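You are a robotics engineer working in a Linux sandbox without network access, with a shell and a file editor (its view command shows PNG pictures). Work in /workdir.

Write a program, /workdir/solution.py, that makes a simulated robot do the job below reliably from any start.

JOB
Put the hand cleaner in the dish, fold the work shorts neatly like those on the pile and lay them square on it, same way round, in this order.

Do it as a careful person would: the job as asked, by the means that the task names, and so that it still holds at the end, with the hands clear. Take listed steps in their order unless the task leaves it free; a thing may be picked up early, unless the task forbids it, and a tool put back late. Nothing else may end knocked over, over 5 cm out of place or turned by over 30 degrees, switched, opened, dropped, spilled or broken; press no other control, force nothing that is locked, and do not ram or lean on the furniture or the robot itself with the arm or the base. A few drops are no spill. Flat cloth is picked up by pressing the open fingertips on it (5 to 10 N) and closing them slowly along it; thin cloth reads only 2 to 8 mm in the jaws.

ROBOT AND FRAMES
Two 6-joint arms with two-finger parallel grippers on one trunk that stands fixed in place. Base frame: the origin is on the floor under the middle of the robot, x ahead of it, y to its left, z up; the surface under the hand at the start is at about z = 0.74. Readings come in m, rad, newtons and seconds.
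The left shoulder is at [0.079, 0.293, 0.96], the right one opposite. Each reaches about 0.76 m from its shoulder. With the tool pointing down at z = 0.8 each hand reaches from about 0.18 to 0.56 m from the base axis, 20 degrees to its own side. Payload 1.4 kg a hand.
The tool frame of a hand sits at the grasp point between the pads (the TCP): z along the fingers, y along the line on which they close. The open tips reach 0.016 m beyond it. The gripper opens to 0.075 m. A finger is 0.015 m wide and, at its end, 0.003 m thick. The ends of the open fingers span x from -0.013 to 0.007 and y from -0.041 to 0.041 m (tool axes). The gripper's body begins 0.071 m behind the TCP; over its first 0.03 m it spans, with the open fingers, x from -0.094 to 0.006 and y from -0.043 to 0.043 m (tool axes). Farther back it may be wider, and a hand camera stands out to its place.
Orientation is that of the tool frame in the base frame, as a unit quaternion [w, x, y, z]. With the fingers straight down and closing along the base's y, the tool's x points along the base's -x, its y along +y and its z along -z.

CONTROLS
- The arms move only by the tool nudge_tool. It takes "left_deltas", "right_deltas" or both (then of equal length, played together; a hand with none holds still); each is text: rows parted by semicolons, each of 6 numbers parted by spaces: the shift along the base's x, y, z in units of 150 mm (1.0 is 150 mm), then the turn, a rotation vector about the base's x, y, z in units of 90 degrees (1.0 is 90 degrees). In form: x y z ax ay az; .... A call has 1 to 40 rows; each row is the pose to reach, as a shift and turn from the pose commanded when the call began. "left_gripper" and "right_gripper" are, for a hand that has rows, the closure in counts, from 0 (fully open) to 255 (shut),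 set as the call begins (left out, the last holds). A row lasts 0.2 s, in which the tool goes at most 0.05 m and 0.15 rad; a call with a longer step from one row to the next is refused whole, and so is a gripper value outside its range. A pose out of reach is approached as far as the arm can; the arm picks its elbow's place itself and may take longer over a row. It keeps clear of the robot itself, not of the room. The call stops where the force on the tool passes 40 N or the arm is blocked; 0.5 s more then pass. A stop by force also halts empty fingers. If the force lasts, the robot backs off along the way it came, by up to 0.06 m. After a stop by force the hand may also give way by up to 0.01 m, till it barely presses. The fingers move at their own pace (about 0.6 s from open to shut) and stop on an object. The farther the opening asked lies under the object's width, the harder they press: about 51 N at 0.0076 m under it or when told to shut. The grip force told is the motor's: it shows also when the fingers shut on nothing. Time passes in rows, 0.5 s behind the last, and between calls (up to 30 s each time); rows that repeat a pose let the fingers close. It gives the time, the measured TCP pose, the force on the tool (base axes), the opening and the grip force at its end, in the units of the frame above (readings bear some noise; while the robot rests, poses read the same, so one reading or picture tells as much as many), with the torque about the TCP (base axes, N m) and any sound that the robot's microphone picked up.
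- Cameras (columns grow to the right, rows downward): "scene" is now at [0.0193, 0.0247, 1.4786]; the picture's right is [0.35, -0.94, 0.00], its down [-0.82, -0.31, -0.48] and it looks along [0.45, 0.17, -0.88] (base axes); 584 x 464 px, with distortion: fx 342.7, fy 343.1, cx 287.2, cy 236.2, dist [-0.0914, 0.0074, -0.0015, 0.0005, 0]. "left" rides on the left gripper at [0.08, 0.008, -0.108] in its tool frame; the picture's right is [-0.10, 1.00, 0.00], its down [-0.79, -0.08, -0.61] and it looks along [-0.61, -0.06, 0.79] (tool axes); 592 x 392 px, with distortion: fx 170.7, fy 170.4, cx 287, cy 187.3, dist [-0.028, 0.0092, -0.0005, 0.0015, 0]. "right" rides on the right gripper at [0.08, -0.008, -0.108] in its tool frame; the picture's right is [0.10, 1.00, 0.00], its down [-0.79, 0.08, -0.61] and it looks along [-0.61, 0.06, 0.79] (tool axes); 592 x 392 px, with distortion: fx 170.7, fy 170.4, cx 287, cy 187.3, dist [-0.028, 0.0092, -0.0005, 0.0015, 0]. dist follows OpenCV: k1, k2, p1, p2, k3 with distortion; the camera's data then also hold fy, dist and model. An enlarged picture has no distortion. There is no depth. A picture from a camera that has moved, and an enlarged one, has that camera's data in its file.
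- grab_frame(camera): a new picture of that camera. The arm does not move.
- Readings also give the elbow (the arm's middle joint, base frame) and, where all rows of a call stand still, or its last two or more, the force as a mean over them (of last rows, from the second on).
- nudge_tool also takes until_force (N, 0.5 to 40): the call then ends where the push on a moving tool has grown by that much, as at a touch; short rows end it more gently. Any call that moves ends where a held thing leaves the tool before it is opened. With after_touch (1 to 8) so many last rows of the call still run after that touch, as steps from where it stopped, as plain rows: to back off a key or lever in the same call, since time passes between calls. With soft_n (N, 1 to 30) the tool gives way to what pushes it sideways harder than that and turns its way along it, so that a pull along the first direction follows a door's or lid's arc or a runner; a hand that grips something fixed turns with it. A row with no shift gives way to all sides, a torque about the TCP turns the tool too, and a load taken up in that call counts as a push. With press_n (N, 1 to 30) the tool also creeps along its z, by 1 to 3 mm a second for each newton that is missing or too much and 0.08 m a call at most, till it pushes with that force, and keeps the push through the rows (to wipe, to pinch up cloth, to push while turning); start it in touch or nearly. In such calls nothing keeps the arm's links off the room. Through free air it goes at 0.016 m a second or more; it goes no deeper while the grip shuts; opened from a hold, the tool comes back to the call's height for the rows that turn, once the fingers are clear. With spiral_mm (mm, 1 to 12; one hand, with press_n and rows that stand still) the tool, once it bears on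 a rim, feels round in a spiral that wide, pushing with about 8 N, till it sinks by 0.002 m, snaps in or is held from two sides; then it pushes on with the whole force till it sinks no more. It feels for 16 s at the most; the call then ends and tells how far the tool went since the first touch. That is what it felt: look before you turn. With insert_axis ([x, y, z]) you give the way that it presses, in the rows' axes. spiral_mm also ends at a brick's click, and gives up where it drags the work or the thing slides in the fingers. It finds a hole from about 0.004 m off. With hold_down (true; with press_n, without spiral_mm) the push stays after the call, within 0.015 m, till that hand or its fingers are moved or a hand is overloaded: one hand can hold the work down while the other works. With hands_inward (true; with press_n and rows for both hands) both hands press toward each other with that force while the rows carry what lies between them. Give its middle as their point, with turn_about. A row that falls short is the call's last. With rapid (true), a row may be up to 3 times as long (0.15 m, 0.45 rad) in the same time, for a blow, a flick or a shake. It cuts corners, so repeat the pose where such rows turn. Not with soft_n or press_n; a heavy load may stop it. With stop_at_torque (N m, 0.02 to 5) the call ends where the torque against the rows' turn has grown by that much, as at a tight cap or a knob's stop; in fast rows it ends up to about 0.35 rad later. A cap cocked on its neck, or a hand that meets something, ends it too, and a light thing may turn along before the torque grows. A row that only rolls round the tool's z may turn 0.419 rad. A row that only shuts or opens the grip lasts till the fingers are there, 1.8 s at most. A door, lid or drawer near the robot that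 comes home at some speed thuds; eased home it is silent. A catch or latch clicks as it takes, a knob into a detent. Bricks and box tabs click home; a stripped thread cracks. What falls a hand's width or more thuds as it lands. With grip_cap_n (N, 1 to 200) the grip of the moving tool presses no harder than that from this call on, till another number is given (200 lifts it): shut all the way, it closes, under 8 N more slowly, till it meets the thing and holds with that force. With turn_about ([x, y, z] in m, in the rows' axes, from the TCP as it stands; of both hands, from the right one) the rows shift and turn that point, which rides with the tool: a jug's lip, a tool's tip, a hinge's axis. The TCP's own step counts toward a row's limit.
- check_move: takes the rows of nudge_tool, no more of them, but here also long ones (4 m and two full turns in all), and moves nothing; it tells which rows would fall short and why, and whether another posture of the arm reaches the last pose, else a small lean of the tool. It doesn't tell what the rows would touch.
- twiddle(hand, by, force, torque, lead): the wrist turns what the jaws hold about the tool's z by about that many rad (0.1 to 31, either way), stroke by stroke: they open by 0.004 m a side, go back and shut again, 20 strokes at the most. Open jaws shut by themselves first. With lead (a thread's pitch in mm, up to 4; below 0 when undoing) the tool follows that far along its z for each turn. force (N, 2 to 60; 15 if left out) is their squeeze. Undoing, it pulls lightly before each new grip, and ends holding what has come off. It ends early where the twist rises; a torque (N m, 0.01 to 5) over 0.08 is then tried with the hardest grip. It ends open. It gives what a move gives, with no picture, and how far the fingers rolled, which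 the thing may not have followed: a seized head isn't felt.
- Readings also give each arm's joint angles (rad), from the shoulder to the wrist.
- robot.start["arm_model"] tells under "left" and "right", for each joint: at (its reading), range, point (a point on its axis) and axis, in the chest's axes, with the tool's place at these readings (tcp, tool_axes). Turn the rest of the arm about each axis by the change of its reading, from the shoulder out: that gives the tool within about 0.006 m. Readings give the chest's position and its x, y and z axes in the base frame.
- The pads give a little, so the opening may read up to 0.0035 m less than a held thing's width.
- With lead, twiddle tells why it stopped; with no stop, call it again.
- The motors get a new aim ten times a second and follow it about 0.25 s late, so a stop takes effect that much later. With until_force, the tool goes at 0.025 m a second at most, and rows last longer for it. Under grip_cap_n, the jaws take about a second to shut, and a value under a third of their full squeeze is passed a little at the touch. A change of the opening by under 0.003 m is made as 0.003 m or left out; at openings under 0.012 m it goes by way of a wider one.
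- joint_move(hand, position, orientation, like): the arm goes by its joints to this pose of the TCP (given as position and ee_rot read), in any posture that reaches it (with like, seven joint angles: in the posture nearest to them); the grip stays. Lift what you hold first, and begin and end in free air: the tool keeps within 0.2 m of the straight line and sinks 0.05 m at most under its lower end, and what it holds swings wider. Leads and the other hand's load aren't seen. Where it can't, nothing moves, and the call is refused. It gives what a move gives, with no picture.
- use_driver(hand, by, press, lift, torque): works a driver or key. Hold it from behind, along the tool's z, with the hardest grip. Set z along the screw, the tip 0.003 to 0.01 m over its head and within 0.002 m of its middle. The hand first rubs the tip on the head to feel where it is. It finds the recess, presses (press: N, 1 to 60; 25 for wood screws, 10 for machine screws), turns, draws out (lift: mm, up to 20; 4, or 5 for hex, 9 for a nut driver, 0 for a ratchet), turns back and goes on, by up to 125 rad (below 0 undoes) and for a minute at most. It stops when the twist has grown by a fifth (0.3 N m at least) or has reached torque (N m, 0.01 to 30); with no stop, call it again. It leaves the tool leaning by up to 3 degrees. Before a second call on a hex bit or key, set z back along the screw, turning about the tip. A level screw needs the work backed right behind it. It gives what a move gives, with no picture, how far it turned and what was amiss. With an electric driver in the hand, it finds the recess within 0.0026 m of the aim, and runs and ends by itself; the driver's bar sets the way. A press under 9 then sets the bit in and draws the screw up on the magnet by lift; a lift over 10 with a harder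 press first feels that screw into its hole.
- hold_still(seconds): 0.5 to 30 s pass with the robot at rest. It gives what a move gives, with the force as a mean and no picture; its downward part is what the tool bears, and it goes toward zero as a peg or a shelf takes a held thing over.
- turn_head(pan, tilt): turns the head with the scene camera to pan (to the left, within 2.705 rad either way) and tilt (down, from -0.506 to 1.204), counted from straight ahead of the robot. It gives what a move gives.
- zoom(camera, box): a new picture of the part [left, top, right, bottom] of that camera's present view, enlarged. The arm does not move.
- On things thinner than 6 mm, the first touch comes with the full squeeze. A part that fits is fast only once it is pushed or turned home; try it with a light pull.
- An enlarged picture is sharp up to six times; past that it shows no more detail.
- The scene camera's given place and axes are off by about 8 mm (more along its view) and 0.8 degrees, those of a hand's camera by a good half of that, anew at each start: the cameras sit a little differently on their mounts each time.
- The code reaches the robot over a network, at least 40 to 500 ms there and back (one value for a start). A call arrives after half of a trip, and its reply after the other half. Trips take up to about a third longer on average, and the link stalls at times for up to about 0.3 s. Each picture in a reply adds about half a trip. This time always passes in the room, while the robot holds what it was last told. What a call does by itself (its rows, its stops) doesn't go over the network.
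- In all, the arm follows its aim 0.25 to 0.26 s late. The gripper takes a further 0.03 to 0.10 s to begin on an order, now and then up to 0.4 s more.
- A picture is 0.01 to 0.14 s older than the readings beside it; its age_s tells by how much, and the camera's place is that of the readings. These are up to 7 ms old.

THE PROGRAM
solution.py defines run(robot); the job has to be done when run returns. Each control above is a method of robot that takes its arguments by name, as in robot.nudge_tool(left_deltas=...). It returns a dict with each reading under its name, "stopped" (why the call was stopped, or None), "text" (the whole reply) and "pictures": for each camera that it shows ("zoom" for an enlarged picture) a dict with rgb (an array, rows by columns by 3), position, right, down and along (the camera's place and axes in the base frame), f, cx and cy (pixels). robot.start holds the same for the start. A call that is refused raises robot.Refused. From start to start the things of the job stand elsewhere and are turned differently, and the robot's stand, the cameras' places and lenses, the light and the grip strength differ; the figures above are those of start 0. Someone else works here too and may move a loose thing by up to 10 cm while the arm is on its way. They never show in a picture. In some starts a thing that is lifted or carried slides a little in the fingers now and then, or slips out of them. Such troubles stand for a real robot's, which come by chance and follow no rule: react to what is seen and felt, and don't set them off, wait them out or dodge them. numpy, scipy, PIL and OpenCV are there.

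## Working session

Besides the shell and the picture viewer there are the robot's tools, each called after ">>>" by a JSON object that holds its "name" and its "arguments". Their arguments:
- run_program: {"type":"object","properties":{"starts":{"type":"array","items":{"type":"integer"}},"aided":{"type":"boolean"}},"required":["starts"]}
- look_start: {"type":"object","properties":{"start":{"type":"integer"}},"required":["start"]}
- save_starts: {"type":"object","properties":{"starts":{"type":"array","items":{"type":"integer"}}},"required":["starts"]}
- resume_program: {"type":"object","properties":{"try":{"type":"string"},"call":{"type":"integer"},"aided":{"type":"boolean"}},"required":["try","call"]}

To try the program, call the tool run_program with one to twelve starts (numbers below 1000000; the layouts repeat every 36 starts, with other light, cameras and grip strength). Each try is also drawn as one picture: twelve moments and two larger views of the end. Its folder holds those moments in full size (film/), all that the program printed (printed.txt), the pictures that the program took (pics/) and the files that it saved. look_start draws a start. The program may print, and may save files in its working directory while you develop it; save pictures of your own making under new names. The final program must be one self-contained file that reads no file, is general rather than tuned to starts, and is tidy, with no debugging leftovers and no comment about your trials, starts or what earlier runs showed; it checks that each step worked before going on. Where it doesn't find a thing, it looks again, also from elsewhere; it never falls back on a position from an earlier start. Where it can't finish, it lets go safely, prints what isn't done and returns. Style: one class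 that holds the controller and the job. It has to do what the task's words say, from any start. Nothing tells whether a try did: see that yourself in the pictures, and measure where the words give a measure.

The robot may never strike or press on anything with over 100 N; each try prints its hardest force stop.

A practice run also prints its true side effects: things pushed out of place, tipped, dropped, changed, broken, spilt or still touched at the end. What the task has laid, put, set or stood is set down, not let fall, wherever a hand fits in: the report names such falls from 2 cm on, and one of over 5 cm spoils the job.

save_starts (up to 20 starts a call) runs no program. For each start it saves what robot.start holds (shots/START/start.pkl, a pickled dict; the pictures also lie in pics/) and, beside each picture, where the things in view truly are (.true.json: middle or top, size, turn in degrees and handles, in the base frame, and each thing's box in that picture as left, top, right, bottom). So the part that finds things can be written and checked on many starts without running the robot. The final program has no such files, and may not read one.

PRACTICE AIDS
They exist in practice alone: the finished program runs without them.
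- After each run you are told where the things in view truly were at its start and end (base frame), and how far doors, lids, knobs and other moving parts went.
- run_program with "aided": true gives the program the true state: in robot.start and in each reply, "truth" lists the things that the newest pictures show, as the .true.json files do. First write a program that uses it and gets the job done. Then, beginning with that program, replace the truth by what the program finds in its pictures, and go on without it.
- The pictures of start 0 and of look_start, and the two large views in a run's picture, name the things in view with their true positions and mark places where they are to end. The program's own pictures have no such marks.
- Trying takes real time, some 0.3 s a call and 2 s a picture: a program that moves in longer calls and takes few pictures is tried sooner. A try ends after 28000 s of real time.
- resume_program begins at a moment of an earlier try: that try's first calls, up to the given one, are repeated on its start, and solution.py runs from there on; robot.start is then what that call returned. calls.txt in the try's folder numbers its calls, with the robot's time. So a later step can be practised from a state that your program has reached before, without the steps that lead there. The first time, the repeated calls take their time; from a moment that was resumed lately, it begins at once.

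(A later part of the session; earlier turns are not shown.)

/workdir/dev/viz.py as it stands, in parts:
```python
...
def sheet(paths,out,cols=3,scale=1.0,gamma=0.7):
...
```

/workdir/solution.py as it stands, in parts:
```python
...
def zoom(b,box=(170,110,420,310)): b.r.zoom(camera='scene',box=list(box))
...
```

```bash
cd /workdir; cat src/2_vision.py
```

```text
    # ------------------------------------------------------------------ vision

    def prepare(self, picture):
        """A picture with its blueness (tint, 0 on what is grey) and brightness."""
        view = {key: np.array(value) if isinstance(value, list) else value for key, value in picture.items()}
        smooth = cv2.GaussianBlur(view["rgb"].astype(np.float32), (0, 0), 0.6)
        tint, light = np.log((smooth[..., 2] + 10) / (smooth[..., 0] + 10)), smooth.mean(2)
        grey = tint[(light > min(100, np.percentile(light, 70))) & (tint < 0.06)]
        view.update(tint=tint - (np.median(grey) if grey.size else 0), light=light)
        return view

    @staticmethod
    def moved(view, turn, shift, about):
        axes = {key: turn @ view[key] for key in ("right", "down", "along")}
        return dict(view, position=about + shift + turn @ (view["position"] - about), **axes)

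    @staticmethod
    def lens(view):
        return np.array([[view["f"], 0, view["cx"]], [0, view["fy"], view["cy"]], [0, 0, 1]]), view["dist"]

    @staticmethod
    def project(view, points):
        offset = points - view["position"]
        depth = np.maximum(offset @ view["along"], 1e-3)
        x, y = (np.clip(offset @ view[axis] / depth, -2.4, 2.4) for axis in ("right", "down"))
        k1, k2, p1, p2, k3 = view["dist"]
        r = x * x + y * y
        gain = 1 + r * (k1 + r * (k2 + r * k3))
        return np.stack([view["cx"] + view["f"] * (x * gain + 2 * p1 * x * y + p2 * (r + 2 * x * x)),
                         view["cy"] + view["fy"] * (y * gain + 2 * p2 * x * y + p1 * (r + 2 * y * y))], -1)

    def rays(self, view, pixels):
        flat = cv2.undistortPoints(np.array(pixels, float).reshape(-1, 1, 2), *self.lens(view))[:, 0]
        return flat[:, :1] * view["right"] + flat[:, 1:] * view["down"] + view["along"]

    @staticmethod
    def land(origin, rays, z):
        return origin + rays * (z - origin[2]) / np.minimum(rays[:, 2:], -1e-3)

    def top_view(self, view, image, z):
        pixels = self.project(view, np.dstack([GRID, np.full(GRID.shape[:2], z)])).astype(np.float32)
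        return cv2.remap(image.astype(np.float32), pixels[..., 0], pixels[..., 1], cv2.INTER_LINEAR)

    @staticmethod
    def lookup(field, points):
        cells = np.moveaxis((points[..., :2] - GRID[0, 0]) / CELL, -1, 0)
        return ndimage.map_coordinates(field, cells, order=1, mode="nearest")

    @staticmethod
    def distances(mask):
        """The distance from a mask's rim, negative within it."""
        outside, inside = ndimage.distance_transform_edt(~mask), ndimage.distance_transform_edt(mask)
        return CELL * np.where(mask, 0.5 - inside, outside - 0.5)

    @staticmethod
    def off_polygon(polygon, points):
        """The distance from a clockwise polygon, negative within it."""
        sides, offsets = np.roll(polygon, -1, 0) - polygon, points[:, None] - polygon
        share = np.clip((offsets * sides).sum(-1) / (sides * sides).sum(-1), 0, 1)
        gaps = np.linalg.norm(offsets - share[..., None] * sides, axis=-1)
        side, each = gaps.argmin(1), np.arange(len(points))
        cross = sides[side, 0] * offsets[each, side, 1] - sides[side, 1] * offsets[each, side, 0]
        return gaps[each, side] * np.sign(cross)

    @staticmethod
    def blobs(mask, least):
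        """The connected parts of a mask, largest first."""
        labels, _ = ndimage.label(mask)
        sizes = np.bincount(labels.ravel())
        return [labels == k for k in np.argsort(-sizes) if k and sizes[k] >= least]

    @staticmethod
    def blue(view):
        return ndimage.binary_opening((view["tint"] > 0.18) & (view["light"] > 30), iterations=2)

    def cloth_edges(self, view):
        """Rays to where blue cloth ends against the bright table."""
        level = view["tint"] - 0.17
        bright = ndimage.maximum_filter(np.where(level < -0.08, view["light"], 0), 5)
        wanted = ndimage.binary_dilation(self.blue(view), iterations=2) & (bright > 0.55 * np.percentile(bright, 95))
        pixels = []
        for down, right in ((0, 1), (1, 0)):
            here, there = level[:-1, :-1], np.roll(level, (-down, -right), (0, 1))[:-1, :-1]
            row, column = np.nonzero((here * there < 0) & wanted[:-1, :-1])
            share = here[row, column] / (here - there)[row, column]
            pixels.append(np.c_[column + share * right, row + share * down])
        pixels = np.concatenate(pixels)
        return self.rays(view, pixels) if len(pixels) else np.zeros((0, 3))

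    def look(self):
        """A new, corrected picture of the scene camera."""
        view = self.prepare(self.robot.grab_frame(camera="scene")["pictures"]["scene"])
        self.scene = self.moved(view, self.turn(self.head_error[:3]), self.head_error[3:], view["position"])
        return self.scene

    def find_flat_shorts(self):
        """Fit the shorts' outline; its known shape also shows the error of the scene camera's tilt and height."""
        view = self.scene
        parts = self.blobs(self.top_view(view, self.blue(view), CLOTH_TOP) > 0.5, 0.15 / CELL ** 2)
        if not parts:
            return False
        rays = self.cloth_edges(view)
        rays = rays[self.lookup(self.distances(parts[0]), self.land(view["position"], rays, CLOTH_TOP)) < 0.01][::3]

        def misses(x):
            points = self.land(view["position"] + x[3:6], rays @ self.turn(x[:3]).T, CLOTH_TOP)
            return self.off_polygon(OUTLINE, self.local(x[6:9], points)) - x[9]

        centre = GRID[parts[0]].mean(0)
        x = min((np.r_[np.zeros(6), centre - 0.22 * self.along(yaw)[:2], yaw, 0] for yaw in range(-180, 180, 10)),
                key=lambda guess: np.minimum(np.abs(misses(guess)), 0.05).sum())
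        for noise in (0.02, 0.002):
            x = optimize.least_squares(
                lambda x: np.r_[np.arcsinh(misses(x) / noise), x[:3] / 0.014, x[3:6] / 0.009, x[9] / 0.0005],
                x, x_scale=[0.01] * 8 + [1, 0.001]).x
        if np.percentile(np.abs(misses(x)), 70) > 0.003:
            return False
        self.shorts = x[6:9]
        self.head_error += x[:6]
        self.scene = self.moved(view, self.turn(x[:3]), x[3:6], view["position"])
        return True

    def find_pile(self):
        """The frame of the pile's top garment: its near left corner, and the way to its waistband."""
        cloth = self.blue(self.scene) | (self.scene["tint"] < -0.5)
        low, high = (self.top_view(self.scene, cloth, z) > 0.5 for z in (CLOTH_TOP, PILE_TOP))
        flat = self.local(self.shorts, GRID)
        flat = (flat[..., 0] > -0.02) & (np.abs(flat[..., 1]) < self.half_width(flat[..., 0]) + 0.008)
        parts = [part for part in self.blobs(low & high & ~flat, 0.04 / CELL ** 2) if part.sum() < 0.11 / CELL ** 2]
        if not parts:
            return False
        footprint = parts[0]
        columns = np.nonzero(footprint.any(0))[0]
        columns = columns[int(0.5 * len(columns)):int(0.9 * len(columns))]
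        far = GRID[len(GRID) - 1 - footprint[::-1, columns].argmax(0), columns]
        yaw = -np.degrees(np.arctan(np.polyfit(far[:, 1], far[:, 0], 1)[0]))
        frame = np.r_[far.mean(0), yaw]
        u, v = self.local(frame, GRID[footprint]).T
        self.pile = np.r_[self.spot(frame, -FOLDED_LENGTH + 0.004, v[np.abs(u + 0.1) < 0.05].max(), 0)[:2], yaw]
        self.pile_mask = footprint
        return True

    @staticmethod
    def half_width(u):
        return np.interp(u, HALF[4:-2, 0], HALF[4:-2, 1])

    def find_dish(self):
        """The middle of the dish: a grey patch of its size, darker than the table all round it."""
        light, tint = (self.top_view(self.scene, self.scene[key], TABLE + 0.01) for key in ("light", "tint"))
        coloured = ndimage.binary_dilation(tint > 0.15, iterations=3)
        table = ndimage.grey_closing(ndimage.uniform_filter(light, 3), size=(int(0.16 / CELL),) * 2)
        dark = ndimage.binary_closing(((light < 0.84 * table) | (tint < -0.5)) & ~coloured, iterations=2)
        dark = ndimage.binary_opening(ndimage.binary_fill_holes(dark), iterations=3)
        found = []
        for part in self.blobs(dark, 0.006 / CELL ** 2):
            middle, size, _ = cv2.minAreaRect(GRID[part].astype(np.float32))
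            error = np.abs(np.array(size) - DISH_SIZE).max()
            if error < 0.025 and table[part].mean() > 0.6 * np.percentile(light, 90):
                found.append((error, *middle, DISH_FLOOR))
        return np.array(min(found)[1:]) if found else None

    def find_jar(self, view, z, slack):
        """The foot of the hand cleaner, from its orange outline; its height is z, give or take slack."""
        parts = self.blobs(ndimage.binary_opening((view["tint"] < -0.55) & (view["rgb"][..., 0] > 50)), 60)
        parts = [part for part in parts[:4] if np.percentile(view["tint"][part], 25) < -1.0]
        if not parts:
            return None
        pixels = np.argwhere(parts[0])[:, ::-1]
        ring = np.array([self.along(angle) for angle in range(0, 360, 15)])
        rims = np.r_[JAR_RADIUS * ring, JAR_RADIUS * ring + JAR_HEIGHT * UP]
        extents = (pixels @ ring[:, :2].T).max(0) + 0.3
        ray = self.rays(view, pixels.mean(0))[0]
        guess = view["position"] + ray * view["f"] * 0.055 / np.sqrt(len(pixels)) - JAR_HEIGHT / 2 * UP
        return optimize.least_squares(
            lambda foot: np.r_[np.arcsinh((self.project(view, foot + rims) @ ring[:, :2].T).max(0) - extents),
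                               3 * (foot[2] - z) / slack], guess, x_scale=0.01).x

    def fit_mount(self, hand, view):
        """Learn the error of a hand camera's place from where it shows the open fingertips."""
        tip, axes = self.read_pose(hand)
        ends = np.array([tip + axes @ [0.007, side * (self.opening(hand) / 2 + 0.0025), 0] for side in (-1, 1)])
        dark = (np.abs(view["tint"] + 0.1) < 0.3) & (view["light"] < 0.55 * np.percentile(view["light"], 92))
        seen = []
        for u, v in self.project(view, ends).round().astype(int):
            window = ndimage.binary_opening(dark[v - 20:v + 31, u - 20:u + 21], np.ones((2, 2)))
            fingers = [part for part in self.blobs(window, 30) if part[-1].any() and not part[0].any()]
            if not fingers:
                return
            row, column = np.nonzero(fingers[0])
            seen.append([column[row <= row.min() + 2].mean() + u - 20, row.min() + v - 20.5])
        fit = optimize.least_squares(lambda x: np.r_[(self.project(view, ends - axes @ x) - seen).ravel(), x / 0.005],
                                     np.zeros(3), x_scale=0.01)
        if fit.cost < 8:
            self.mount[hand] = fit.x

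    def peer(self, hand):
        """A new picture of a hand's camera, placed where that hand is believed to be."""
        view = self.prepare(self.robot.grab_frame(camera=hand)["pictures"][hand])
        if self.mount[hand] is None and self.opening(hand) > 0.07:
            self.fit_mount(hand, view)
        tip, axes = self.read_pose(hand)
        if self.mount[hand] is not None:
            view["position"] = view["position"] + axes @ self.mount[hand]
        return self.moved(view, axes @ self.skew[hand] @ axes.T, self.shift[hand], tip)

    def map_cloth(self, thickness):
        """Note the outlines of the pile and of the shorts, as thick as given, for the hands to find their way by."""
        blue = self.blue(self.scene)
        levels = (CLOTH_TOP, CLOTH_TOP + thickness)
        shorts = np.all([self.top_view(self.scene, blue, z) > 0.5 for z in levels], 0)
        shorts &= ~ndimage.binary_dilation(self.pile_mask, iterations=8)
        self.shorts_mask = (self.blobs(shorts, 1) or [shorts])[0]
        self.landmarks = [(self.distances(self.shorts_mask), levels),
                          (self.distances(self.pile_mask), (CLOTH_TOP, PILE_TOP - 0.004))]
        light = self.top_view(self.scene, np.where(blue, 255, self.scene["light"]), CLOTH_TOP)
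        self.hidden = ndimage.binary_dilation((light < 0.5 * np.percentile(light[light < 250], 90))
                                              & (GRID[..., 0] < 0.24), iterations=8).astype(float)

    def locate(self, hand, view=None):
        """Find where a hand truly is, by laying the cloth's edges in its picture on those of the scene camera."""
        view = view or self.peer(hand)
        tip, axes = self.pose(hand)
        lever, rays = view["position"] - tip, self.cloth_edges(view)
        points = self.land(view["position"], rays, CLOTH_TOP)
        ranges = np.linalg.norm(points - view["position"], axis=1)
        keep = np.nonzero((ranges < 0.55) & (self.lookup(self.hidden, points) < 0.5))[0]
        if len(keep) < 60:
            return False
        keep = keep[::1 + len(keep) // 300]
        rays, noise = rays[keep], 0.001 + 0.005 * ranges[keep] ** 2 / (view["position"][2] - TABLE)

        def misses(x):
            turn = self.turn(x[:3])
            origin, turned = tip + x[3:] + turn @ lever, rays @ turn.T
            return np.min([self.lookup(field, self.land(origin, turned, z))
                           for field, levels in self.landmarks for z in levels], 0) / noise

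        def cost(x, blur):
            lost = misses(x) / blur
            return np.r_[0.3 * np.sign(lost) * np.sqrt(np.log1p(lost ** 2)), x[:3] / 0.06, x[3:5] / 0.015,
                         (x[5] + self.shift[hand][2]) / 0.004]

        x = np.zeros(6)
        for blur in (10, 3, 1):
            x = optimize.least_squares(cost, x, args=(blur,), x_scale=[0.05] * 3 + [0.01] * 3, max_nfev=30).x
        self.fit_report = (x, np.mean(np.abs(misses(x)) < 2), len(rays))
        if np.mean(np.abs(misses(x)) < 2) < 0.6:
            return False
        self.shift[hand] = self.shift[hand] + x[3:]
        self.skew[hand] = self.read_pose(hand)[1].T @ self.turn(x[:3]) @ axes
        return True
```

```bash
cd /workdir; cat dev/base.py; cat dev/viz.py dev/s.py dev/last.py dev/off.py dev/t1.py
```

```text
import numpy as np, cv2, time, pickle
from scipy.spatial.transform import Rotation as Rot
H=('left','right'); UP=np.array([0,0,1.])
def rod(a,t):
    K=np.array([[0,-a[2],a[1]],[a[2],0,-a[0]],[-a[1],a[0],0]]); return np.eye(3)+np.sin(t)*K+(1-np.cos(t))*K@K
def q2r(q): return Rot.from_quat([q[1],q[2],q[3],q[0]]).as_matrix()
def att(heading,pitch=0,lean=0):
    return Rot.from_euler('ZXY',[heading,lean,-pitch],degrees=True).as_matrix()@np.diag([-1.,1,-1])
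def rv(R): return Rot.from_matrix(R).as_rotvec()
def txt(rows): return '; '.join(' '.join('%.5f'%v for v in r) for r in rows)
def proj(c,P):
    d=np.asarray(P,float)-c['position']
    z=np.maximum(d@c['along'],1e-3); x=np.clip(d@c['right']/z,-2.2,2.2); y=np.clip(d@c['down']/z,-2.2,2.2)
    if 'dist' in c:
        k1,k2,p1,p2,k3=c['dist']; r2=x*x+y*y; g=1+k1*r2+k2*r2**2+k3*r2**3
        x,y=x*g+2*p1*x*y+p2*(r2+2*x*x), y*g+p1*(r2+2*y*y)+2*p2*x*y
    return np.stack([c['f']*x+c['cx'], c.get('fy',c['f'])*y+c['cy']],-1)
def blue_at(c,P):
    uv=proj(c,P).astype(np.float32)
    im=cv2.remap(c['rgb'].astype(np.float32),uv[...,0],uv[...,1],cv2.INTER_LINEAR)
    return (im[...,2]-im[...,0])/(im[...,2]+im[...,0]+20)
J=[0,1,3,4,5,6]
class Arm:
    def __init__(s,h,S):
        m=S['arm_model'][h]; c=np.array(S['chest position'])
        s.at=np.array(m['at'])[J]; s.rng=np.array(m['range'])[J]; s.pt=np.array(m['point'])[J]+c
        s.ax=np.array(m['axis'])[J]; s.ax/=np.linalg.norm(s.ax,axis=1)[:,None]
        s.tcp=np.array(m['tcp'])+c; s.R=Rot.from_matrix(np.array(m['tool_axes']).T).as_matrix()
    def fk(s,q):
        R=np.eye(3); t=np.zeros(3); P=[];A=[]
        for i in range(6):
            P.append(R@s.pt[i]+t); A.append(R@s.ax[i])
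            Ri=rod(s.ax[i],q[i]-s.at[i]); t=t+R@(s.pt[i]-Ri@s.pt[i]); R=R@Ri
        return R@s.tcp+t,R@s.R,np.array(P),np.array(A)
    def ik(s,p,Rt,q=None,it=40):
        q=s.at.copy() if q is None else q.copy()
        lo=s.rng[:,0]+0.04; hi=s.rng[:,1]-0.04; hi[2]=2.85
        for k in range(it):
            x,R,P,A=s.fk(q)
            E=Rt@R.T; w=0.5*np.array([E[2,1]-E[1,2],E[0,2]-E[2,0],E[1,0]-E[0,1]]); sn=np.linalg.norm(w); ang=np.arctan2(sn,(np.trace(E)-1)/2)
            e=np.r_[p-x,0.2*w*ang/max(sn,1e-9)]
            if np.linalg.norm(e)<3e-4: break
            Jm=np.r_[np.cross(A,x-P).T,0.2*A.T]
            dq=np.linalg.solve(Jm.T@Jm+1e-4*np.eye(6),Jm.T@e)
            dq*=min(1,0.4/np.abs(dq).max())
            q=np.clip(q+dq,lo,hi)
        return q,np.linalg.norm(e)
STD=('time_s','left_','right_','chest','head pan','left joints','right joints','hardest press','stops so far')
class B:
    def __init__(s, robot):
        s.r=robot; s.last=robot.start
        S=robot.start if 'arm_model' in robot.start else pickle.load(open('/workdir/shots/0/start.pkl','rb'))
        s.arm={h:Arm(h,S) for h in H}
    def pos(s,h): return np.array(s.last[h+'_position'])
    def rot(s,h): return q2r(s.last[h+'_ee_rot'])
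    def tip(s,h): return s.pos(h)+0.016*s.rot(h)[:,2]
    def ok(s,h,p,R): return s.arm[h].ik(np.array(p)-0.016*R[:,2],R)[1]<1e-3
    def fit(s,h,p,heading,pitch=0,lean=0,top=75):
        for d in range(0,100,3):
            for t in (pitch+d,pitch-d):
                if abs(t)<=top and s.ok(h,p,att(heading,t,lean)): return (np.array(p,float),att(heading,t,lean))
        print('   UNREACHABLE',h,np.round(p,3),heading); return (np.array(p,float),att(heading,pitch,lean))
    def call(s,**a):
        s.last=s.r.nudge_tool(**a)
        for l in s.last['text'].split('\n'):
            if not l.startswith(STD): print('   !',l[:200])
        return s.last
    def go(s, speed=0.04, grip=None, hold=0, rspeed=0.12, **kw):
        tg={h:kw.pop(h) for h in H if h in kw}
        tg={h:(v if isinstance(v,list) else [v]) for h,v in tg.items()}
        K=len(next(iter(tg.values())))
        W={h:[(s.tip(h),s.rot(h))]+[(np.array(p,float),R if R is not None else s.rot(h)) for p,R in tg[h]] for h in tg}
        rows={h:[] for h in tg}
        for k in range(K):
            n=1
            for h in tg:
                (p0,R0),(p,R)=W[h][k],W[h][k+1]
                n=max(n,int(np.ceil(np.linalg.norm(p-p0)/speed)),int(np.ceil(np.linalg.norm(rv(R@R0.T))/rspeed)))
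            for h in tg:
                (p0,R0),(p,R)=W[h][k],W[h][k+1]
                w=rv(R@R0.T)
                for t in np.arange(1,n+1)/n:
                    Rt=Rot.from_rotvec(w*t).as_matrix()@R0
                    rows[h].append((p0+(p-p0)*t-0.016*Rt[:,2],Rt))
        for h in tg: rows[h]+=[rows[h][-1]]*hold
        N=len(rows[next(iter(tg))]); ref={h:(s.pos(h),s.rot(h)) for h in tg}
        for i in range(0,N,40):
            args={}
            for h in tg:
                p0,R0=ref[h]
                args[h+'_deltas']=txt([np.r_[(p-p0)/0.15,rv(R@R0.T)/(np.pi/2)] for p,R in rows[h][i:i+40]])
                ref[h]=rows[h][min(i+40,N)-1]
                if grip is not None: args[h+'_gripper']=int(255*(1-grip/0.075))
            if s.call(**args,**kw)['stopped']: break
        return s.last
    def still(s,hands,n=2,grip=None,**kw):
        args={}
        for h in hands:
            args[h+'_deltas']=txt([np.zeros(6)]*n)
            if grip is not None: args[h+'_gripper']=int(255*(1-grip/0.075))
        return s.call(**args,**kw)
    def show(s,tag='',hands=H):
        L=s.last
        print('%-7s t%.0f '%(tag,L['time_s'])+' | '.join('%s %s z%s F%s op%.1f g%.0f'%(h[0],(s.tip(h)*1000).round().astype(int),s.rot(h)[:,2].round(2),np.round(L[h+'_ft_force']).astype(int),L[h+'_opening']*1000,L[h+'_grip_force']) for h in hands))
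    def snap(s,cam='scene',say=False):
        r=s.r.grab_frame(camera=cam)
        for t in r.get('truth',[]):
            if 'own_corners' in t:
                s.cloth=t
                if say: print('   cloth',(np.array(t['own_corners']+[t['neck']])*1000).astype(int).tolist(),t['top_z'],t['lies_open'])
        return r['pictures'][cam]
    def frame(s):
        c=np.array(s.cloth['own_corners'])[:,:2]; h=(c[0]+c[1])/2; w=(c[2]+c[3])/2
        e=(w-h)/np.linalg.norm(w-h); n=np.array([-e[1],e[0]])
        return (lambda u,v,z=0.743: np.r_[h+u*e+v*n,z]), np.degrees(np.arctan2(e[1],e[0]))
    def hover(s,opening=0.075,**tg):
        s.go(grip=opening,**{h:[(p+0.06*UP,R),(p+0.02*UP,R)] for h,(p,R) in tg.items()})
        s.go(**{h:(p+0.015*UP,R) for h,(p,R) in tg.items()})
    def press(s,press=7,**tg):
        s.go(speed=0.008,**{h:(p-0.0012*press*UP,R) for h,(p,R) in tg.items()})
        s.still(list(tg),4,press_n=press,insert_axis=[0,0,-1]); s.show('press',list(tg))
    def shut(s,hands,press=7,cap=60):
        s.still(hands,4,grip=0,press_n=press,insert_axis=[0,0,-1]); s.show('shut',hands)
    def unload(s,hands,dz=0.04):
        s.go(speed=0.02,**{h:(s.tip(h)+dz*UP,None) for h in hands})
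    def pinch(s,opening=0.075,press=7,cap=60,**tg):
        s.hover(opening,**tg); s.press(press,**tg); s.shut(list(tg),press,cap)
    def park(s,hands=H):
        tg={}
        for h in hands:
            k=1 if h=='left' else -1; t=s.tip(h)
            tg[h]=[(np.r_[0.06+(t[0]-0.06)*0.9 if t[0]>0.35 else t[0],t[1],max(t[2],0.86)],None),([0.36,0.34*k,1.0],att(8*k,25)),([0.40,0.36*k,1.2],att(10*k,70))]
        s.go(speed=0.047,rspeed=0.145,**tg)
def unit(a): return np.array([np.cos(np.radians(a)),np.sin(np.radians(a)),0])
def edge_off(b,h,out,z=0.743,back=(0.0,)):
    c=b.snap(h); v=np.arange(-0.018,0.09,0.001); t=b.tip(h)*[1,1,0]+z*UP; x=b.rot(h)[:,0]*[1,1,0]; x/=np.linalg.norm(x)
    bl=blue_at(c,np.array([[t+d*x+s*out for s in v] for d in back]))
    return t,np.median([v[np.nonzero(r>0.08)[0].max()] for r in bl])

def key(robot,starts):
    for i in starts:
        if pickle.load(open('/workdir/shots/%d/start.pkl'%i,'rb'))['left_position']==robot.start['left_position']: return starts.index(i)
def EDGE(u): return np.interp(u,[0,0.17,0.2,0.3,0.4,0.45,0.49],[0.317,0.303,0.287,0.272,0.228,0.198,0.197])

def azim(h,p): return np.degrees(np.arctan2(p[1]-(0.3 if h=='left' else -0.3),p[0]-0.06))
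def zoom(b,box=(170,110,420,310)): b.r.zoom(camera='scene',box=list(box))
def aside(b): b.go(speed=0.047,rspeed=0.145,left=[(b.tip('left')+0.06*UP-0.04*b.rot('left')[:,2],None),([0.36,0.34,0.98],att(10,20)),([0.36,0.48,1.1],att(30,45))]); b.snap(say=True); zoom(b)
from scipy.optimize import least_squares
def soft(arm,p,Rt,q0=None):
    lo=arm.rng[:,0]+0.06; hi=arm.rng[:,1]-0.06; hi[2]=2.8
    q0=np.clip(arm.at if q0 is None else q0,lo+1e-3,hi-1e-3)
    memo={}
    def both(q):
        k=q.tobytes()
        if k not in memo:
            x,R,P,A=arm.fk(q); x=x+0.016*R[:,2]
            memo.clear(); memo[k]=(np.r_[(x-p)*200,rv(R@Rt.T)],np.r_[np.cross(A,x-P).T*200,A.T],x,R)
        return memo[k]
    q0=arm.ik(p-0.016*Rt[:,2],Rt,q0,12)[0]; q0=np.clip(q0,lo+1e-3,hi-1e-3)
    q=least_squares(lambda q:both(q)[0],q0,lambda q:both(q)[1],bounds=(lo,hi),max_nfev=60,xtol=1e-4,ftol=1e-4).x
    return both(q)[2],both(q)[3],q
def softpath(b,h,poses):
    q=np.array(b.last[h+'_joint angles'])[J]; out=[]
    for p,R in poses:
        x,R2,q=soft(b.arm[h],np.array(p,float),R,q); out.append((x,R2))
        d=np.degrees(np.linalg.norm(rv(R2@R.T)))
        if np.linalg.norm(x-p)>0.004: print('   soft miss',h,np.round(p,3),np.round(x,3),round(d))
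    return out
def sgo(b,**kw):
    for h in H:
        if h in kw: kw[h]=softpath(b,h,kw[h] if isinstance(kw[h],list) else [kw[h]])
    return b.go(**kw)
def truth(start,name): 
    import json
    return [t for t in json.load(open('/workdir/shots/%d/pics/000_scene.true.json'%start))['things'] if t['name']==name]
import numpy as np, cv2, json
from PIL import Image
def load(path):
    c=json.load(open(path+'.json'))
    c={k:(np.array(v) if isinstance(v,list) else v) for k,v in c.items()}
    c['rgb']=np.array(Image.open(path+'.png').convert('RGB'))
    return c
def proj(c,P):
    d=np.asarray(P,float)-c['position']
    z=d@c['along']; x=d@c['right']/z; y=d@c['down']/z
    if 'dist' in c:
        k1,k2,p1,p2,k3=c['dist']; r2=x*x+y*y; g=1+k1*r2+k2*r2**2+k3*r2**3
        x,y=x*g+2*p1*x*y+p2*(r2+2*x*x), y*g+p1*(r2+2*y*y)+2*p2*x*y
    return np.stack([c['f']*x+c['cx'], c.get('fy',c['f'])*y+c['cy']],-1)
def ray(c,uv):
    uv=np.asarray(uv,float).reshape(-1,1,2)
    K=np.array([[c['f'],0,c['cx']],[0,c.get('fy',c['f']),c['cy']],[0,0,1]])
    n=cv2.undistortPoints(uv,K,np.array(c.get('dist',np.zeros(5)),float)).reshape(-1,2)
    return n[:,:1]*c['right']+n[:,1:]*c['down']+c['along']
def back(c,uv,z):
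    r=ray(c,uv); return c['position']+r*((z-c['position'][2])/r[:,2:])
def top(c,z=0.744,x=(0.1,1.0),y=(-0.65,0.8),res=0.00125,grid=True,gamma=0.7):
    X,Y=np.meshgrid(np.arange(x[1],x[0],-res),np.arange(y[1],y[0],-res),indexing='ij')
    uv=proj(c,np.stack([X,Y,np.full_like(X,z)],-1)).astype(np.float32)
    im=cv2.remap(c['rgb'],uv[...,0],uv[...,1],cv2.INTER_LINEAR)
    im=(255*(im/255.)**gamma).astype(np.uint8)
    if grid:
        for gx in np.arange(np.ceil(x[0]*10),x[1]*10)/10:
            r=int(round((x[1]-gx)/res)); im[min(r,len(im)-1),::4]=(255,0,0); cv2.putText(im,'%.1f'%gx,(2,r-2),0,0.4,(255,255,0))
        for gy in np.arange(np.ceil(y[0]*10),y[1]*10)/10:
            r=int(round((y[1]-gy)/res)); im[::4,min(r,im.shape[1]-1)]=(255,0,0); cv2.putText(im,'%.1f'%gy,(r+2,12),0,0.4,(255,255,0))
    return im
def sheet(paths,out,cols=3,scale=1.0,gamma=0.7):
    ims=[(255*(np.array(Image.open(p).convert('RGB'))/255.)**gamma).astype(np.uint8) if isinstance(p,str) else p for p in paths]
    ims=[cv2.resize(i,None,fx=scale,fy=scale,interpolation=cv2.INTER_AREA) for i in ims]
    h=max(i.shape[0] for i in ims); w=max(i.shape[1] for i in ims)
    W=np.zeros((h*((len(ims)+cols-1)//cols),w*cols,3),np.uint8)
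    for j,i in enumerate(ims):
        W[h*(j//cols):h*(j//cols)+i.shape[0],w*(j%cols):w*(j%cols)+i.shape[1]]=i
    Image.fromarray(W).save(out)
import sys,glob; sys.path.insert(0,'/workdir/dev')
from viz import *
d=sorted(glob.glob('/workdir/runs/%s*'%sys.argv[1]))[-1]
ps=[p for p in sorted(glob.glob(d+'/pics/*.png')) if '/000_' not in p]
sel=sys.argv[2] if len(sys.argv)>2 else ':'
ps=eval('ps[%s]'%sel) if ':' in sel else [ps[int(i)] for i in sel.split(',')]
print([p.split('/')[-1] for p in ps])
sheet(ps,'/workdir/pics/%s.png'%(sys.argv[5] if len(sys.argv)>5 else 'a'),int(sys.argv[3]) if len(sys.argv)>3 else 3,float(sys.argv[4]) if len(sys.argv)>4 else 0.7)
import sys,glob,os; sys.path.insert(0,'/workdir/dev')
from viz import *
n=int(sys.argv[1]); pat=sys.argv[2] if len(sys.argv)>2 else 'zoom'
ds=sorted(glob.glob('/workdir/runs/*'),key=os.path.getmtime)[-n:]
print([d.split('/')[-1] for d in ds])
sheet([sorted(glob.glob(d+'/pics/*%s.png'%pat))[-1] for d in ds],'/workdir/pics/a.png',int(sys.argv[3]) if len(sys.argv)>3 else 2,float(sys.argv[4]) if len(sys.argv)>4 else 0.8)
import sys,glob,json,pickle,time; sys.path.insert(0,'/workdir/dev')
from viz import load,sheet,Image
exec(''.join(open(p).read() for p in sorted(glob.glob('/workdir/src/[1-9]_*.py'))))
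class Fake:
    def __init__(s,st): s.start=pickle.load(open('/workdir/shots/%d/start.pkl'%(st%36),'rb')); s.pic=None
    def grab_frame(s,camera): return {'pictures':{camera:s.pic}}
def truth(st): return json.load(open('/workdir/shots/%d/pics/000_scene.true.json'%(st%36)))['things']
from off import *
for d in sorted(glob.glob('/workdir/runs/017*')):
    st=int(d.split('start')[1]); r=Fake(st); j=Job(r); r.pic=load(sorted(glob.glob(d+'/pics/*scene.png'))[-1][:-4]); T=truth(st)
    t0=time.time(); j.look(); ok=j.find_flat_shorts(),j.find_pile(); dish=j.find_dish(); jar=j.find_jar(j.scene,PILE_TOP,1e-4); j.map_cloth(0); t1=time.time()
    C=np.array([t for t in T if 'neck' in t][0]['own_corners'])[:,:2]; h=(C[0]+C[1])/2; w=(C[2]+C[3])/2; tf=np.r_[h,np.degrees(np.arctan2(*(w-h)[::-1]))]
    tr=lambda p:j.spot(tf,*j.local(j.shorts,np.array(p)),0)[:2]
    pl=max([t for t in T if t['name'].startswith('folded')],key=lambda t:t['centre'][2]); dt=[t for t in T if t['name']=='dish']; p=dt[0].get('top',dt[0].get('centre')) if dt else [0.623,-0.23]
    m=lambda v:(np.array(v)*1000).round().astype(int)
    s=''
    for hand in HANDS:
        r.pic=r.start['pictures'][hand]; o=j.locate(hand); x,f,n=j.fit_report; s+=' | %s %s %s %.2f'%(o,np.degrees(x[:3]).round(1),m(x[3:]+np.r_[tr(j.read_pose(hand)[0][:2])-j.read_pose(hand)[0][:2],0]),f)
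    print(st,ok,'%.1fs'%(t1-t0),'map',m(j.shorts[:2]-h),round(j.shorts[2]-tf[2],1),'jar',m(tr(jar)-T[0]['centre'][:2]),'dish',None if dish is None else m(tr(dish)-p[:2]),'pile',m(tr(j.spot(j.pile,0.139,-0.158,0))-pl['centre'][:2]),round(j.pile[2]-j.shorts[2]+tf[2]-pl['yaw']-90,1),s,'%.1fs'%(time.time()-t1))
```

View /workdir/start0/pics/000_scene.png

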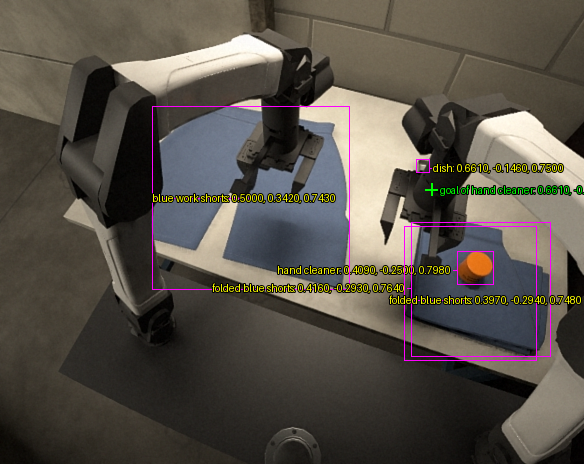

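```bash
cd /workdir; ls runs/016_start3 runs/016_start3/pics runs/016_start3/film; cat runs/016_start3/printed.txt | head -60; cat runs/016_start3/calls.txt | cut -c1-200 | head -60; cat shots/0/pics/*scene*.true.json | head -120
```

```text
runs/016_start3:
calls.txt
film
film.png
pics
printed.txt
solution.py

runs/016_start3/film:
00_0s.png
01_6s.png
02_6s.png
03_14s.png
04_14s.png
05_18s.png
06_18s.png
07_25s.png
08_25s.png
09_26s.png
10_26s.png
11_27s.png

runs/016_start3/pics:
000_left.json
000_left.png
000_right.json
000_right.png
000_scene.json
000_scene.png
003_left.json
003_left.png
011_scene.json
011_scene.png
016_scene.json
016_scene.png
017_zoom.json
017_zoom.png
edge 0.06 0.11 [0.281 0.521 0.743] 0.01600000000000003
press   t8 l [281 516 743] z[ 0.    0.01 -1.  ] F[-2  1 12] op35.8 g0
shut    t14 l [282 514 742] z[-0.    0.02 -1.  ] F[-2 -1 12] op1.9 g19
laid    t23 l [308 -58 764] z[ 0.11  0.38 -0.92] F[-5 12  1] op1.9 g19
   ! left hand out of reach, approached as far as the arm can: row 1 (row 1: joint 4 at its end (1 is at the shoulder); short by 0.03 m and 0.0 rad)
   cloth [[250, -62, 760], [248, -107, 742], [713, 61, 745], [662, 160, 750], [681, 256, 749]] 0.794 0.54
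1 2.3 s nudge_tool
2 3.8 s nudge_tool
3 4.2 s grab_frame
4 6.0 s nudge_tool
5 7.7 s nudge_tool
6 14.2 s nudge_tool
7 15.5 s nudge_tool
8 18.2 s nudge_tool
9 18.5 s grab_frame
10 23.2 s nudge_tool
11 24.7 s nudge_tool
12 25.7 s nudge_tool
13 26.1 s grab_frame
14 26.6 s zoom
{"time_s": 0.0, "things": [{"name": "hand cleaner", "centre": [0.409, -0.25, 0.798], "size": [0.055, 0.055, 0.052], "yaw": -87.0, "tilt": 0, "foot_top_z": [0.772, 0.824], "box": [457, 251, 493, 284]}, {"name": "dish", "top": [0.661, -0.146, 0.744], "size": [0.098, 0.088], "yaw": -82.0}, {"name": "blue work shorts", "centre": [0.5, 0.342, 0.743], "corners": [[0.288, 0.007, 0.746], [0.756, 0.163, 0.747], [0.725, 0.554, 0.751], [0.238, 0.639, 0.746]], "top_z": 0.759, "own_corners": [[0.238, 0.639, 0.746], [0.288, 0.007, 0.746], [0.756, 0.163, 0.747], [0.725, 0.554, 0.751]], "lies_open": 1.0, "neck": [0.741, 0.361, 0.742], "box": [152, 106, 349, 289]}, {"name": "folded blue shorts", "centre": [0.416, -0.293, 0.764], "size": [0.317, 0.278, 0.016], "yaw": -86.0, "tilt": 0, "foot_top_z": [0.756, 0.772], "box": [411, 222, 550, 356]}, {"name": "folded blue shorts", "centre": [0.397, -0.294, 0.748], "size": [0.317, 0.278, 0.016], "yaw": -88.0, "tilt": 0, "foot_top_z": [0.737, 0.758], "box": [404, 226, 536, 360]}, {"name": "dish", "centre": [0.661, -0.146, 0.75], "size": [0.11, 0.1, 0.02], "yaw": -82.0, "tilt": 0, "foot_top_z": [0.74, 0.76], "box": [416, 159, 429, 172]}]}
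```

```bash
cd /workdir; cat runs/016_start3/solution.py | tail -40; ls runs/009_start2/pics runs/014_start2/pics runs/017_start0/pics; python -c "
import sys; sys.path.insert(0,'dev')
from viz import *
import glob
ps=[sorted(glob.glob('runs/017_start0/pics/*scene.png'))[-1], sorted(glob.glob('runs/016_start3/pics/*zoom.png'))[-1], sorted(glob.glob('runs/009_start2/pics/*scene.png'))[-1], sorted(glob.glob('runs/014_start2/pics/*scene.png'))[-1]]
print(ps)
sheet(ps,'pics/a.png',2,1.0)
"
```

```text
    memo={}
    def both(q):
        k=q.tobytes()
        if k not in memo:
            x,R,P,A=arm.fk(q); x=x+0.016*R[:,2]
            memo.clear(); memo[k]=(np.r_[(x-p)*200,rv(R@Rt.T)],np.r_[np.cross(A,x-P).T*200,A.T],x,R)
        return memo[k]
    q0=arm.ik(p-0.016*Rt[:,2],Rt,q0,12)[0]; q0=np.clip(q0,lo+1e-3,hi-1e-3)
    q=least_squares(lambda q:both(q)[0],q0,lambda q:both(q)[1],bounds=(lo,hi),max_nfev=60,xtol=1e-4,ftol=1e-4).x
    return both(q)[2],both(q)[3],q
def softpath(b,h,poses):
    q=np.array(b.last[h+'_joint angles'])[J]; out=[]
    for p,R in poses:
        x,R2,q=soft(b.arm[h],np.array(p,float),R,q); out.append((x,R2))
        d=np.degrees(np.linalg.norm(rv(R2@R.T)))
        if np.linalg.norm(x-p)>0.004: print('   soft miss',h,np.round(p,3),np.round(x,3),round(d))
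    return out
def sgo(b,**kw):
    for h in H:
        if h in kw: kw[h]=softpath(b,h,kw[h] if isinstance(kw[h],list) else [kw[h]])
    return b.go(**kw)
def truth(start,name): 
    import json
    return [t for t in json.load(open('/workdir/shots/%d/pics/000_scene.true.json'%start))['things'] if t['name']==name]
def run(robot):
    b=B(robot)
    u,op,hh,ln=[(0.12,0.036,0.11,35),(0.06,0.036,0.11,35),(0.12,0.06,0.11,35),(0.12,0.036,0.22,35)][key(robot,[2,3,6,8])]
    b.cloth=[t for t in robot.start['truth'] if 'neck' in t][0]
    P,a=b.frame(); e,n=unit(a),unit(a+90); w=EDGE(u); ins=op/2+0.008
    L=(P(u,w-ins),att(a))
    b.go(grip=op,speed=0.047,rspeed=0.145,left=[(L[0]+0.1*UP,L[1])],right=[([0.36,-0.34,1.0],att(-8,25))])
    b.go(left=(L[0]+0.012*UP,L[1]))
    t,d=edge_off(b,'left',n,back=(0,)); print('edge',u,hh,t.round(3),d)
    L=(t+(d-ins)*n,L[1])
    b.press(9,left=L); b.shut(['left'],9); b.unload(['left'],0.03)
    path=[(P(u,(w-ins)*np.cos(th)-0.01*th/np.pi,0.755+hh*np.sin(th)),att(a,0,ln*min(1,th/0.8))) for th in np.radians([30,45,60,90,120,145,165,180])]
    sgo(b,speed=0.03,left=path[:3]); b.snap()
    sgo(b,speed=0.03,left=path[3:]); b.show('laid',['left'])
    b.still(['left'],2,grip=0.03)
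    aside(b)
runs/009_start2/pics:
000_left.json
000_left.png
000_right.json
000_right.png
000_scene.json
000_scene.png
003_scene.json
003_scene.png
006_left.json
006_left.png
011_left.json
011_left.png
013_scene.json
013_scene.png
015_scene.json
015_scene.png
017_left.json
017_left.png
019_left.json
019_left.png
023_scene.json
023_scene.png
024_zoom.json
024_zoom.png

runs/014_start2/pics:
027_scene.json
027_scene.png
029_right.json
029_right.png
031_right.json
031_right.png
035_right.json
035_right.png
037_right.json
037_right.png
045_left.json
045_left.png
046_right.json
046_right.png
047_scene.json
047_scene.png
054_scene.json
054_scene.png
055_zoom.json
055_zoom.png
057_scene.json
057_scene.png
060_scene.json
060_scene.png
061_left.json
061_left.png
062_right.json
062_right.png
067_scene.json
067_scene.png
068_zoom.json
068_zoom.png

runs/017_start0/pics:
000_left.json
000_left.png
000_right.json
000_right.png
000_scene.json
000_scene.png
003_scene.json
003_scene.png
['runs/017_start0/pics/003_scene.png', 'runs/016_start3/pics/017_zoom.png', 'runs/009_start2/pics/023_scene.png', 'runs/014_start2/pics/067_scene.png']
```

View /workdir/pics/a.png

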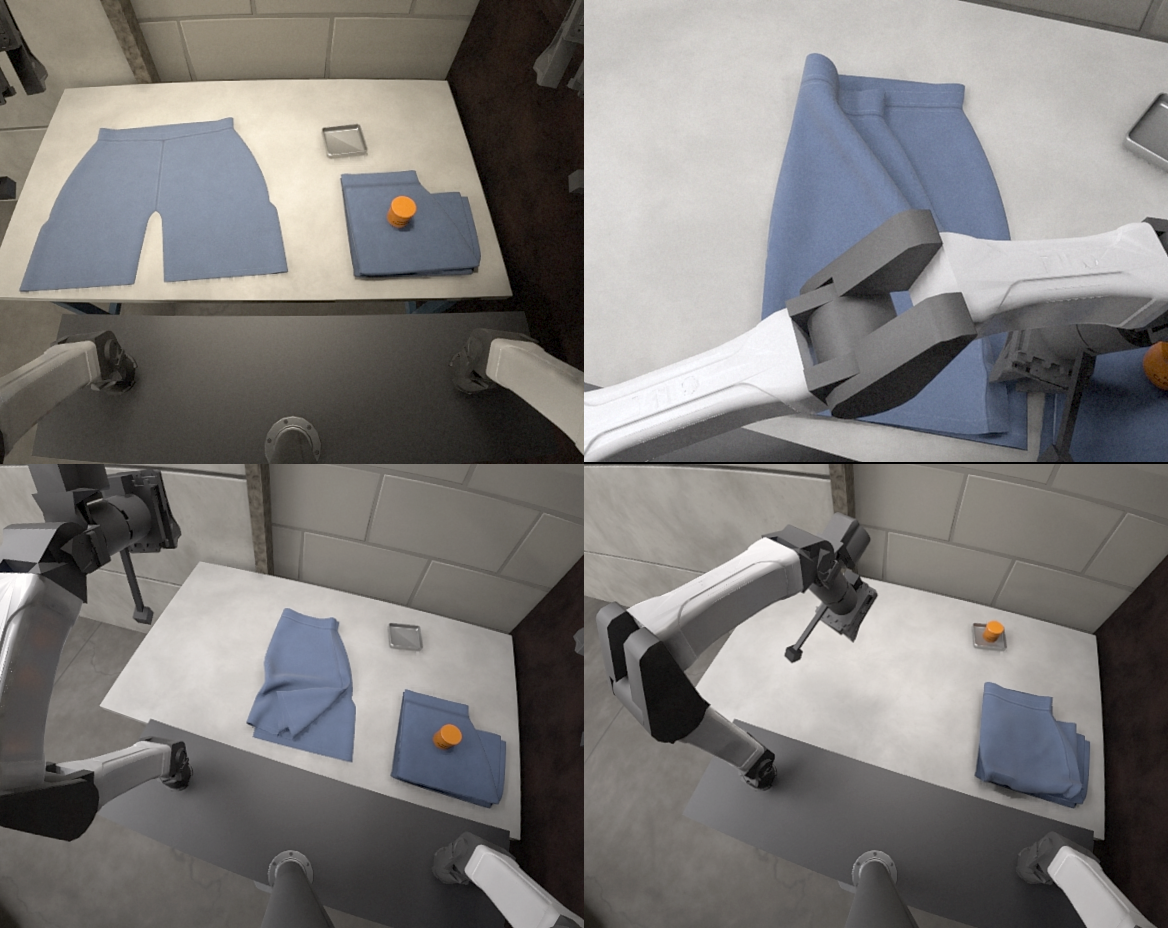

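```bash
cd /workdir; python dev/s.py 014 1:5 2 1.0; tail -45 runs/014_start2/solution.py; head -20 runs/014_start2/printed.txt
```

```text
['029_right.png', '031_right.png', '035_right.png', '037_right.png']
    q=np.array(b.last[h+'_joint angles'])[J]; out=[]
    for p,R in poses:
        x,R2,q=soft(b.arm[h],np.array(p,float),R,q); out.append((x,R2))
        d=np.degrees(np.linalg.norm(rv(R2@R.T)))
        if np.linalg.norm(x-p)>0.004: print('   soft miss',h,np.round(p,3),np.round(x,3),round(d))
    return out
def sgo(b,**kw):
    for h in H:
        if h in kw: kw[h]=softpath(b,h,kw[h] if isinstance(kw[h],list) else [kw[h]])
    return b.go(**kw)
def truth(start,name): 
    import json
    return [t for t in json.load(open('/workdir/shots/%d/pics/000_scene.true.json'%start))['things'] if t['name']==name]
def run(robot):
    b=B(robot); st=2
    b.cloth=truth(st,'blue work shorts')[0]; P,a=b.frame()
    jar=np.array(truth(st,'hand cleaner')[0]['centre']); dish=np.array(truth(st,'dish')[0]['top'])
    pl=max(truth(st,'folded blue shorts'),key=lambda t:t['centre'][2]); pa=pl['yaw']+90; E,N=unit(pa),unit(pa+90)
    Q=lambda u,v,z: np.r_[pl['centre'][:2],z]+(u-0.139)*E+(v+0.158)*N
    R=att(0,48); g=jar+0.008*UP+0.016*R[:,2]
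    sgo(b,grip=0.075,right=[([0.36,-0.32,1.0],att(0,45)),(g-0.07*R[:,2]+0.02*UP,R)]); b.snap('right')
    b.go(speed=0.02,right=(g,R)); b.show('at',['right']); b.snap('right')
    b.still(['right'],5,grip=0); b.show('grip',['right'])
    R2=att(azim('right',dish),48); d=dish+0.034*UP+0.016*R2[:,2]
    sgo(b,right=[(g+0.06*UP,R),(d+0.07*UP,R2)]); b.snap('right'); b.show('over',['right'])
    sgo(b,speed=0.015,right=(d+0.002*UP,R2)); b.show('down',['right']); b.snap('right')
    b.still(['right'],3,grip=0.075)
    sgo(b,right=[(d-0.06*R2[:,2]+0.04*UP,R2),([0.45,-0.15,0.92],att(-30,10))])
    L=(P(0.21,-0.04),att(-87)); Rr=(P(0.21,-0.255),att(-75))
    sgo(b,speed=0.047,rspeed=0.145,left=[([0.35,0.35,0.95],att(-30,10)),(L[0]+0.1*UP,L[1])],right=[([0.45,-0.1,0.9],att(-60)),(Rr[0]+0.1*UP,Rr[1])])
    b.hover(left=L,right=Rr); b.snap('left'); b.snap('right'); b.snap()
    b.press(12,left=L,right=Rr); b.shut(H,12); b.unload(H)
    tl,tr=b.tip('left'),b.tip('right')
    sgo(b,speed=0.03,left=[(np.r_[tl[:2],z],att(-90)) for z in (0.85,0.95,1.06)],right=[(np.r_[tr[:2],z],att(-80)) for z in (0.85,0.95,1.06)])
    b.show('hung'); b.snap(say=True); zoom(b,(200,100,500,340))
    w=np.linalg.norm(tl-tr)
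    path=[(0.34,1.05),(0.27,1.0),(0.20,0.94),(0.13,0.87),(0.07,0.81),(0.03,0.782)]
    sgo(b,speed=0.03,left=[(Q(0.34,-0.04,1.07),att(-90,10))],right=[(Q(0.34,-0.04-w,1.07),att(-90))])
    b.show('over'); b.snap(say=True)
    sgo(b,speed=0.02,left=[(Q(u,-0.04,z),att(-90,15)) for u,z in path],right=[(Q(u,-0.04-w,z),att(-90)) for u,z in path])
    b.show('laid'); b.snap(say=True); b.snap('left'); b.snap('right')
    b.still(H,2,grip=0.03)
    sgo(b,speed=0.02,**{h:(b.tip(h)+0.06*UP+[0.01,0,0],b.rot(h)) for h in H})
    sgo(b,speed=0.047,rspeed=0.145,left=[([0.35,-0.1,0.92],att(-70,10)),([0.38,0.2,1.0],att(-20,25))],right=[([0.36,-0.4,0.92],att(-60)),([0.38,-0.36,1.2],att(-10,70))])
    b.snap(say=True); zoom(b,(360,190,540,360))
at      t32 r [ 372 -302  788] z[ 0.73  0.   -0.68] F[-3  0  3] op75.0 g0
grip    t34 r [ 375 -302  790] z[ 0.74 -0.   -0.67] F[-3  0  1] op52.8 g60
over    t37 r [ 736 -164  846] z[ 0.74  0.14 -0.66] F[-10  -3   0] op52.8 g60
down    t39 r [ 731 -159  766] z[ 0.72  0.15 -0.68] F[ 0 -1  1] op52.8 g60
press   t52 l [444 198 742] z[-0.    0.01 -1.  ] F[-3  1 12] op74.8 g1 | r [458 -10 743] z[ 0.01  0.04 -1.  ] F[-9 -5  9] op74.6 g0
shut    t55 l [445 200 740] z[ 0.01  0.02 -1.  ] F[-4  0 14] op6.6 g51 | r [471   1 742] z[ 0.05  0.09 -0.99] F[-5 -3 14] op5.1 g38
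hung    t59 l [ 436  194 1050] z[ 0.2  -0.09 -0.98] F[-4  1 -7] op6.6 g50 | r [ 450  -15 1036] z[ 0.2   0.14 -0.97] F[-6 -2 -8] op4.8 g37
   cloth [[377, 2, 873], [422, -39, 841], [470, 58, 789], [510, 78, 828], [483, 231, 804]] 1.081 0.11
   ! right hand out of reach, approached as far as the arm can: row 15 (row 15: the arm can't take that pose from this posture; short by 0.011 m and 0.0 rad)
over    t63 l [ 572 -211 1035] z[ 0.57 -0.74 -0.37] F[ 7 -8 -3] op6.4 g48 | r [ 574 -410 1080] z[ 0.5  -0.1  -0.86] F[-1  2 -2] op4.8 g38
   cloth [[505, -400, 907], [563, -449, 885], [589, -351, 830], [620, -321, 866], [638, -226, 840]] 1.101 0.1
laid    t69 l [ 273 -232  835] z[ 0.12 -0.39 -0.91] F[-3 11 -1] op6.2 g48 | r [ 283 -441  787] z[ 0.04 -0.01 -1.  ] F[ 6 -1  1] op4.8 g37
   cloth [[365, -387, 773], [462, -440, 774], [526, -356, 778], [500, -339, 817], [511, -163, 782]] 0.865 0.28
   cloth [[365, -387, 773], [462, -440, 774], [527, -356, 777], [503, -339, 814], [511, -162, 779]] 0.821 0.31
```

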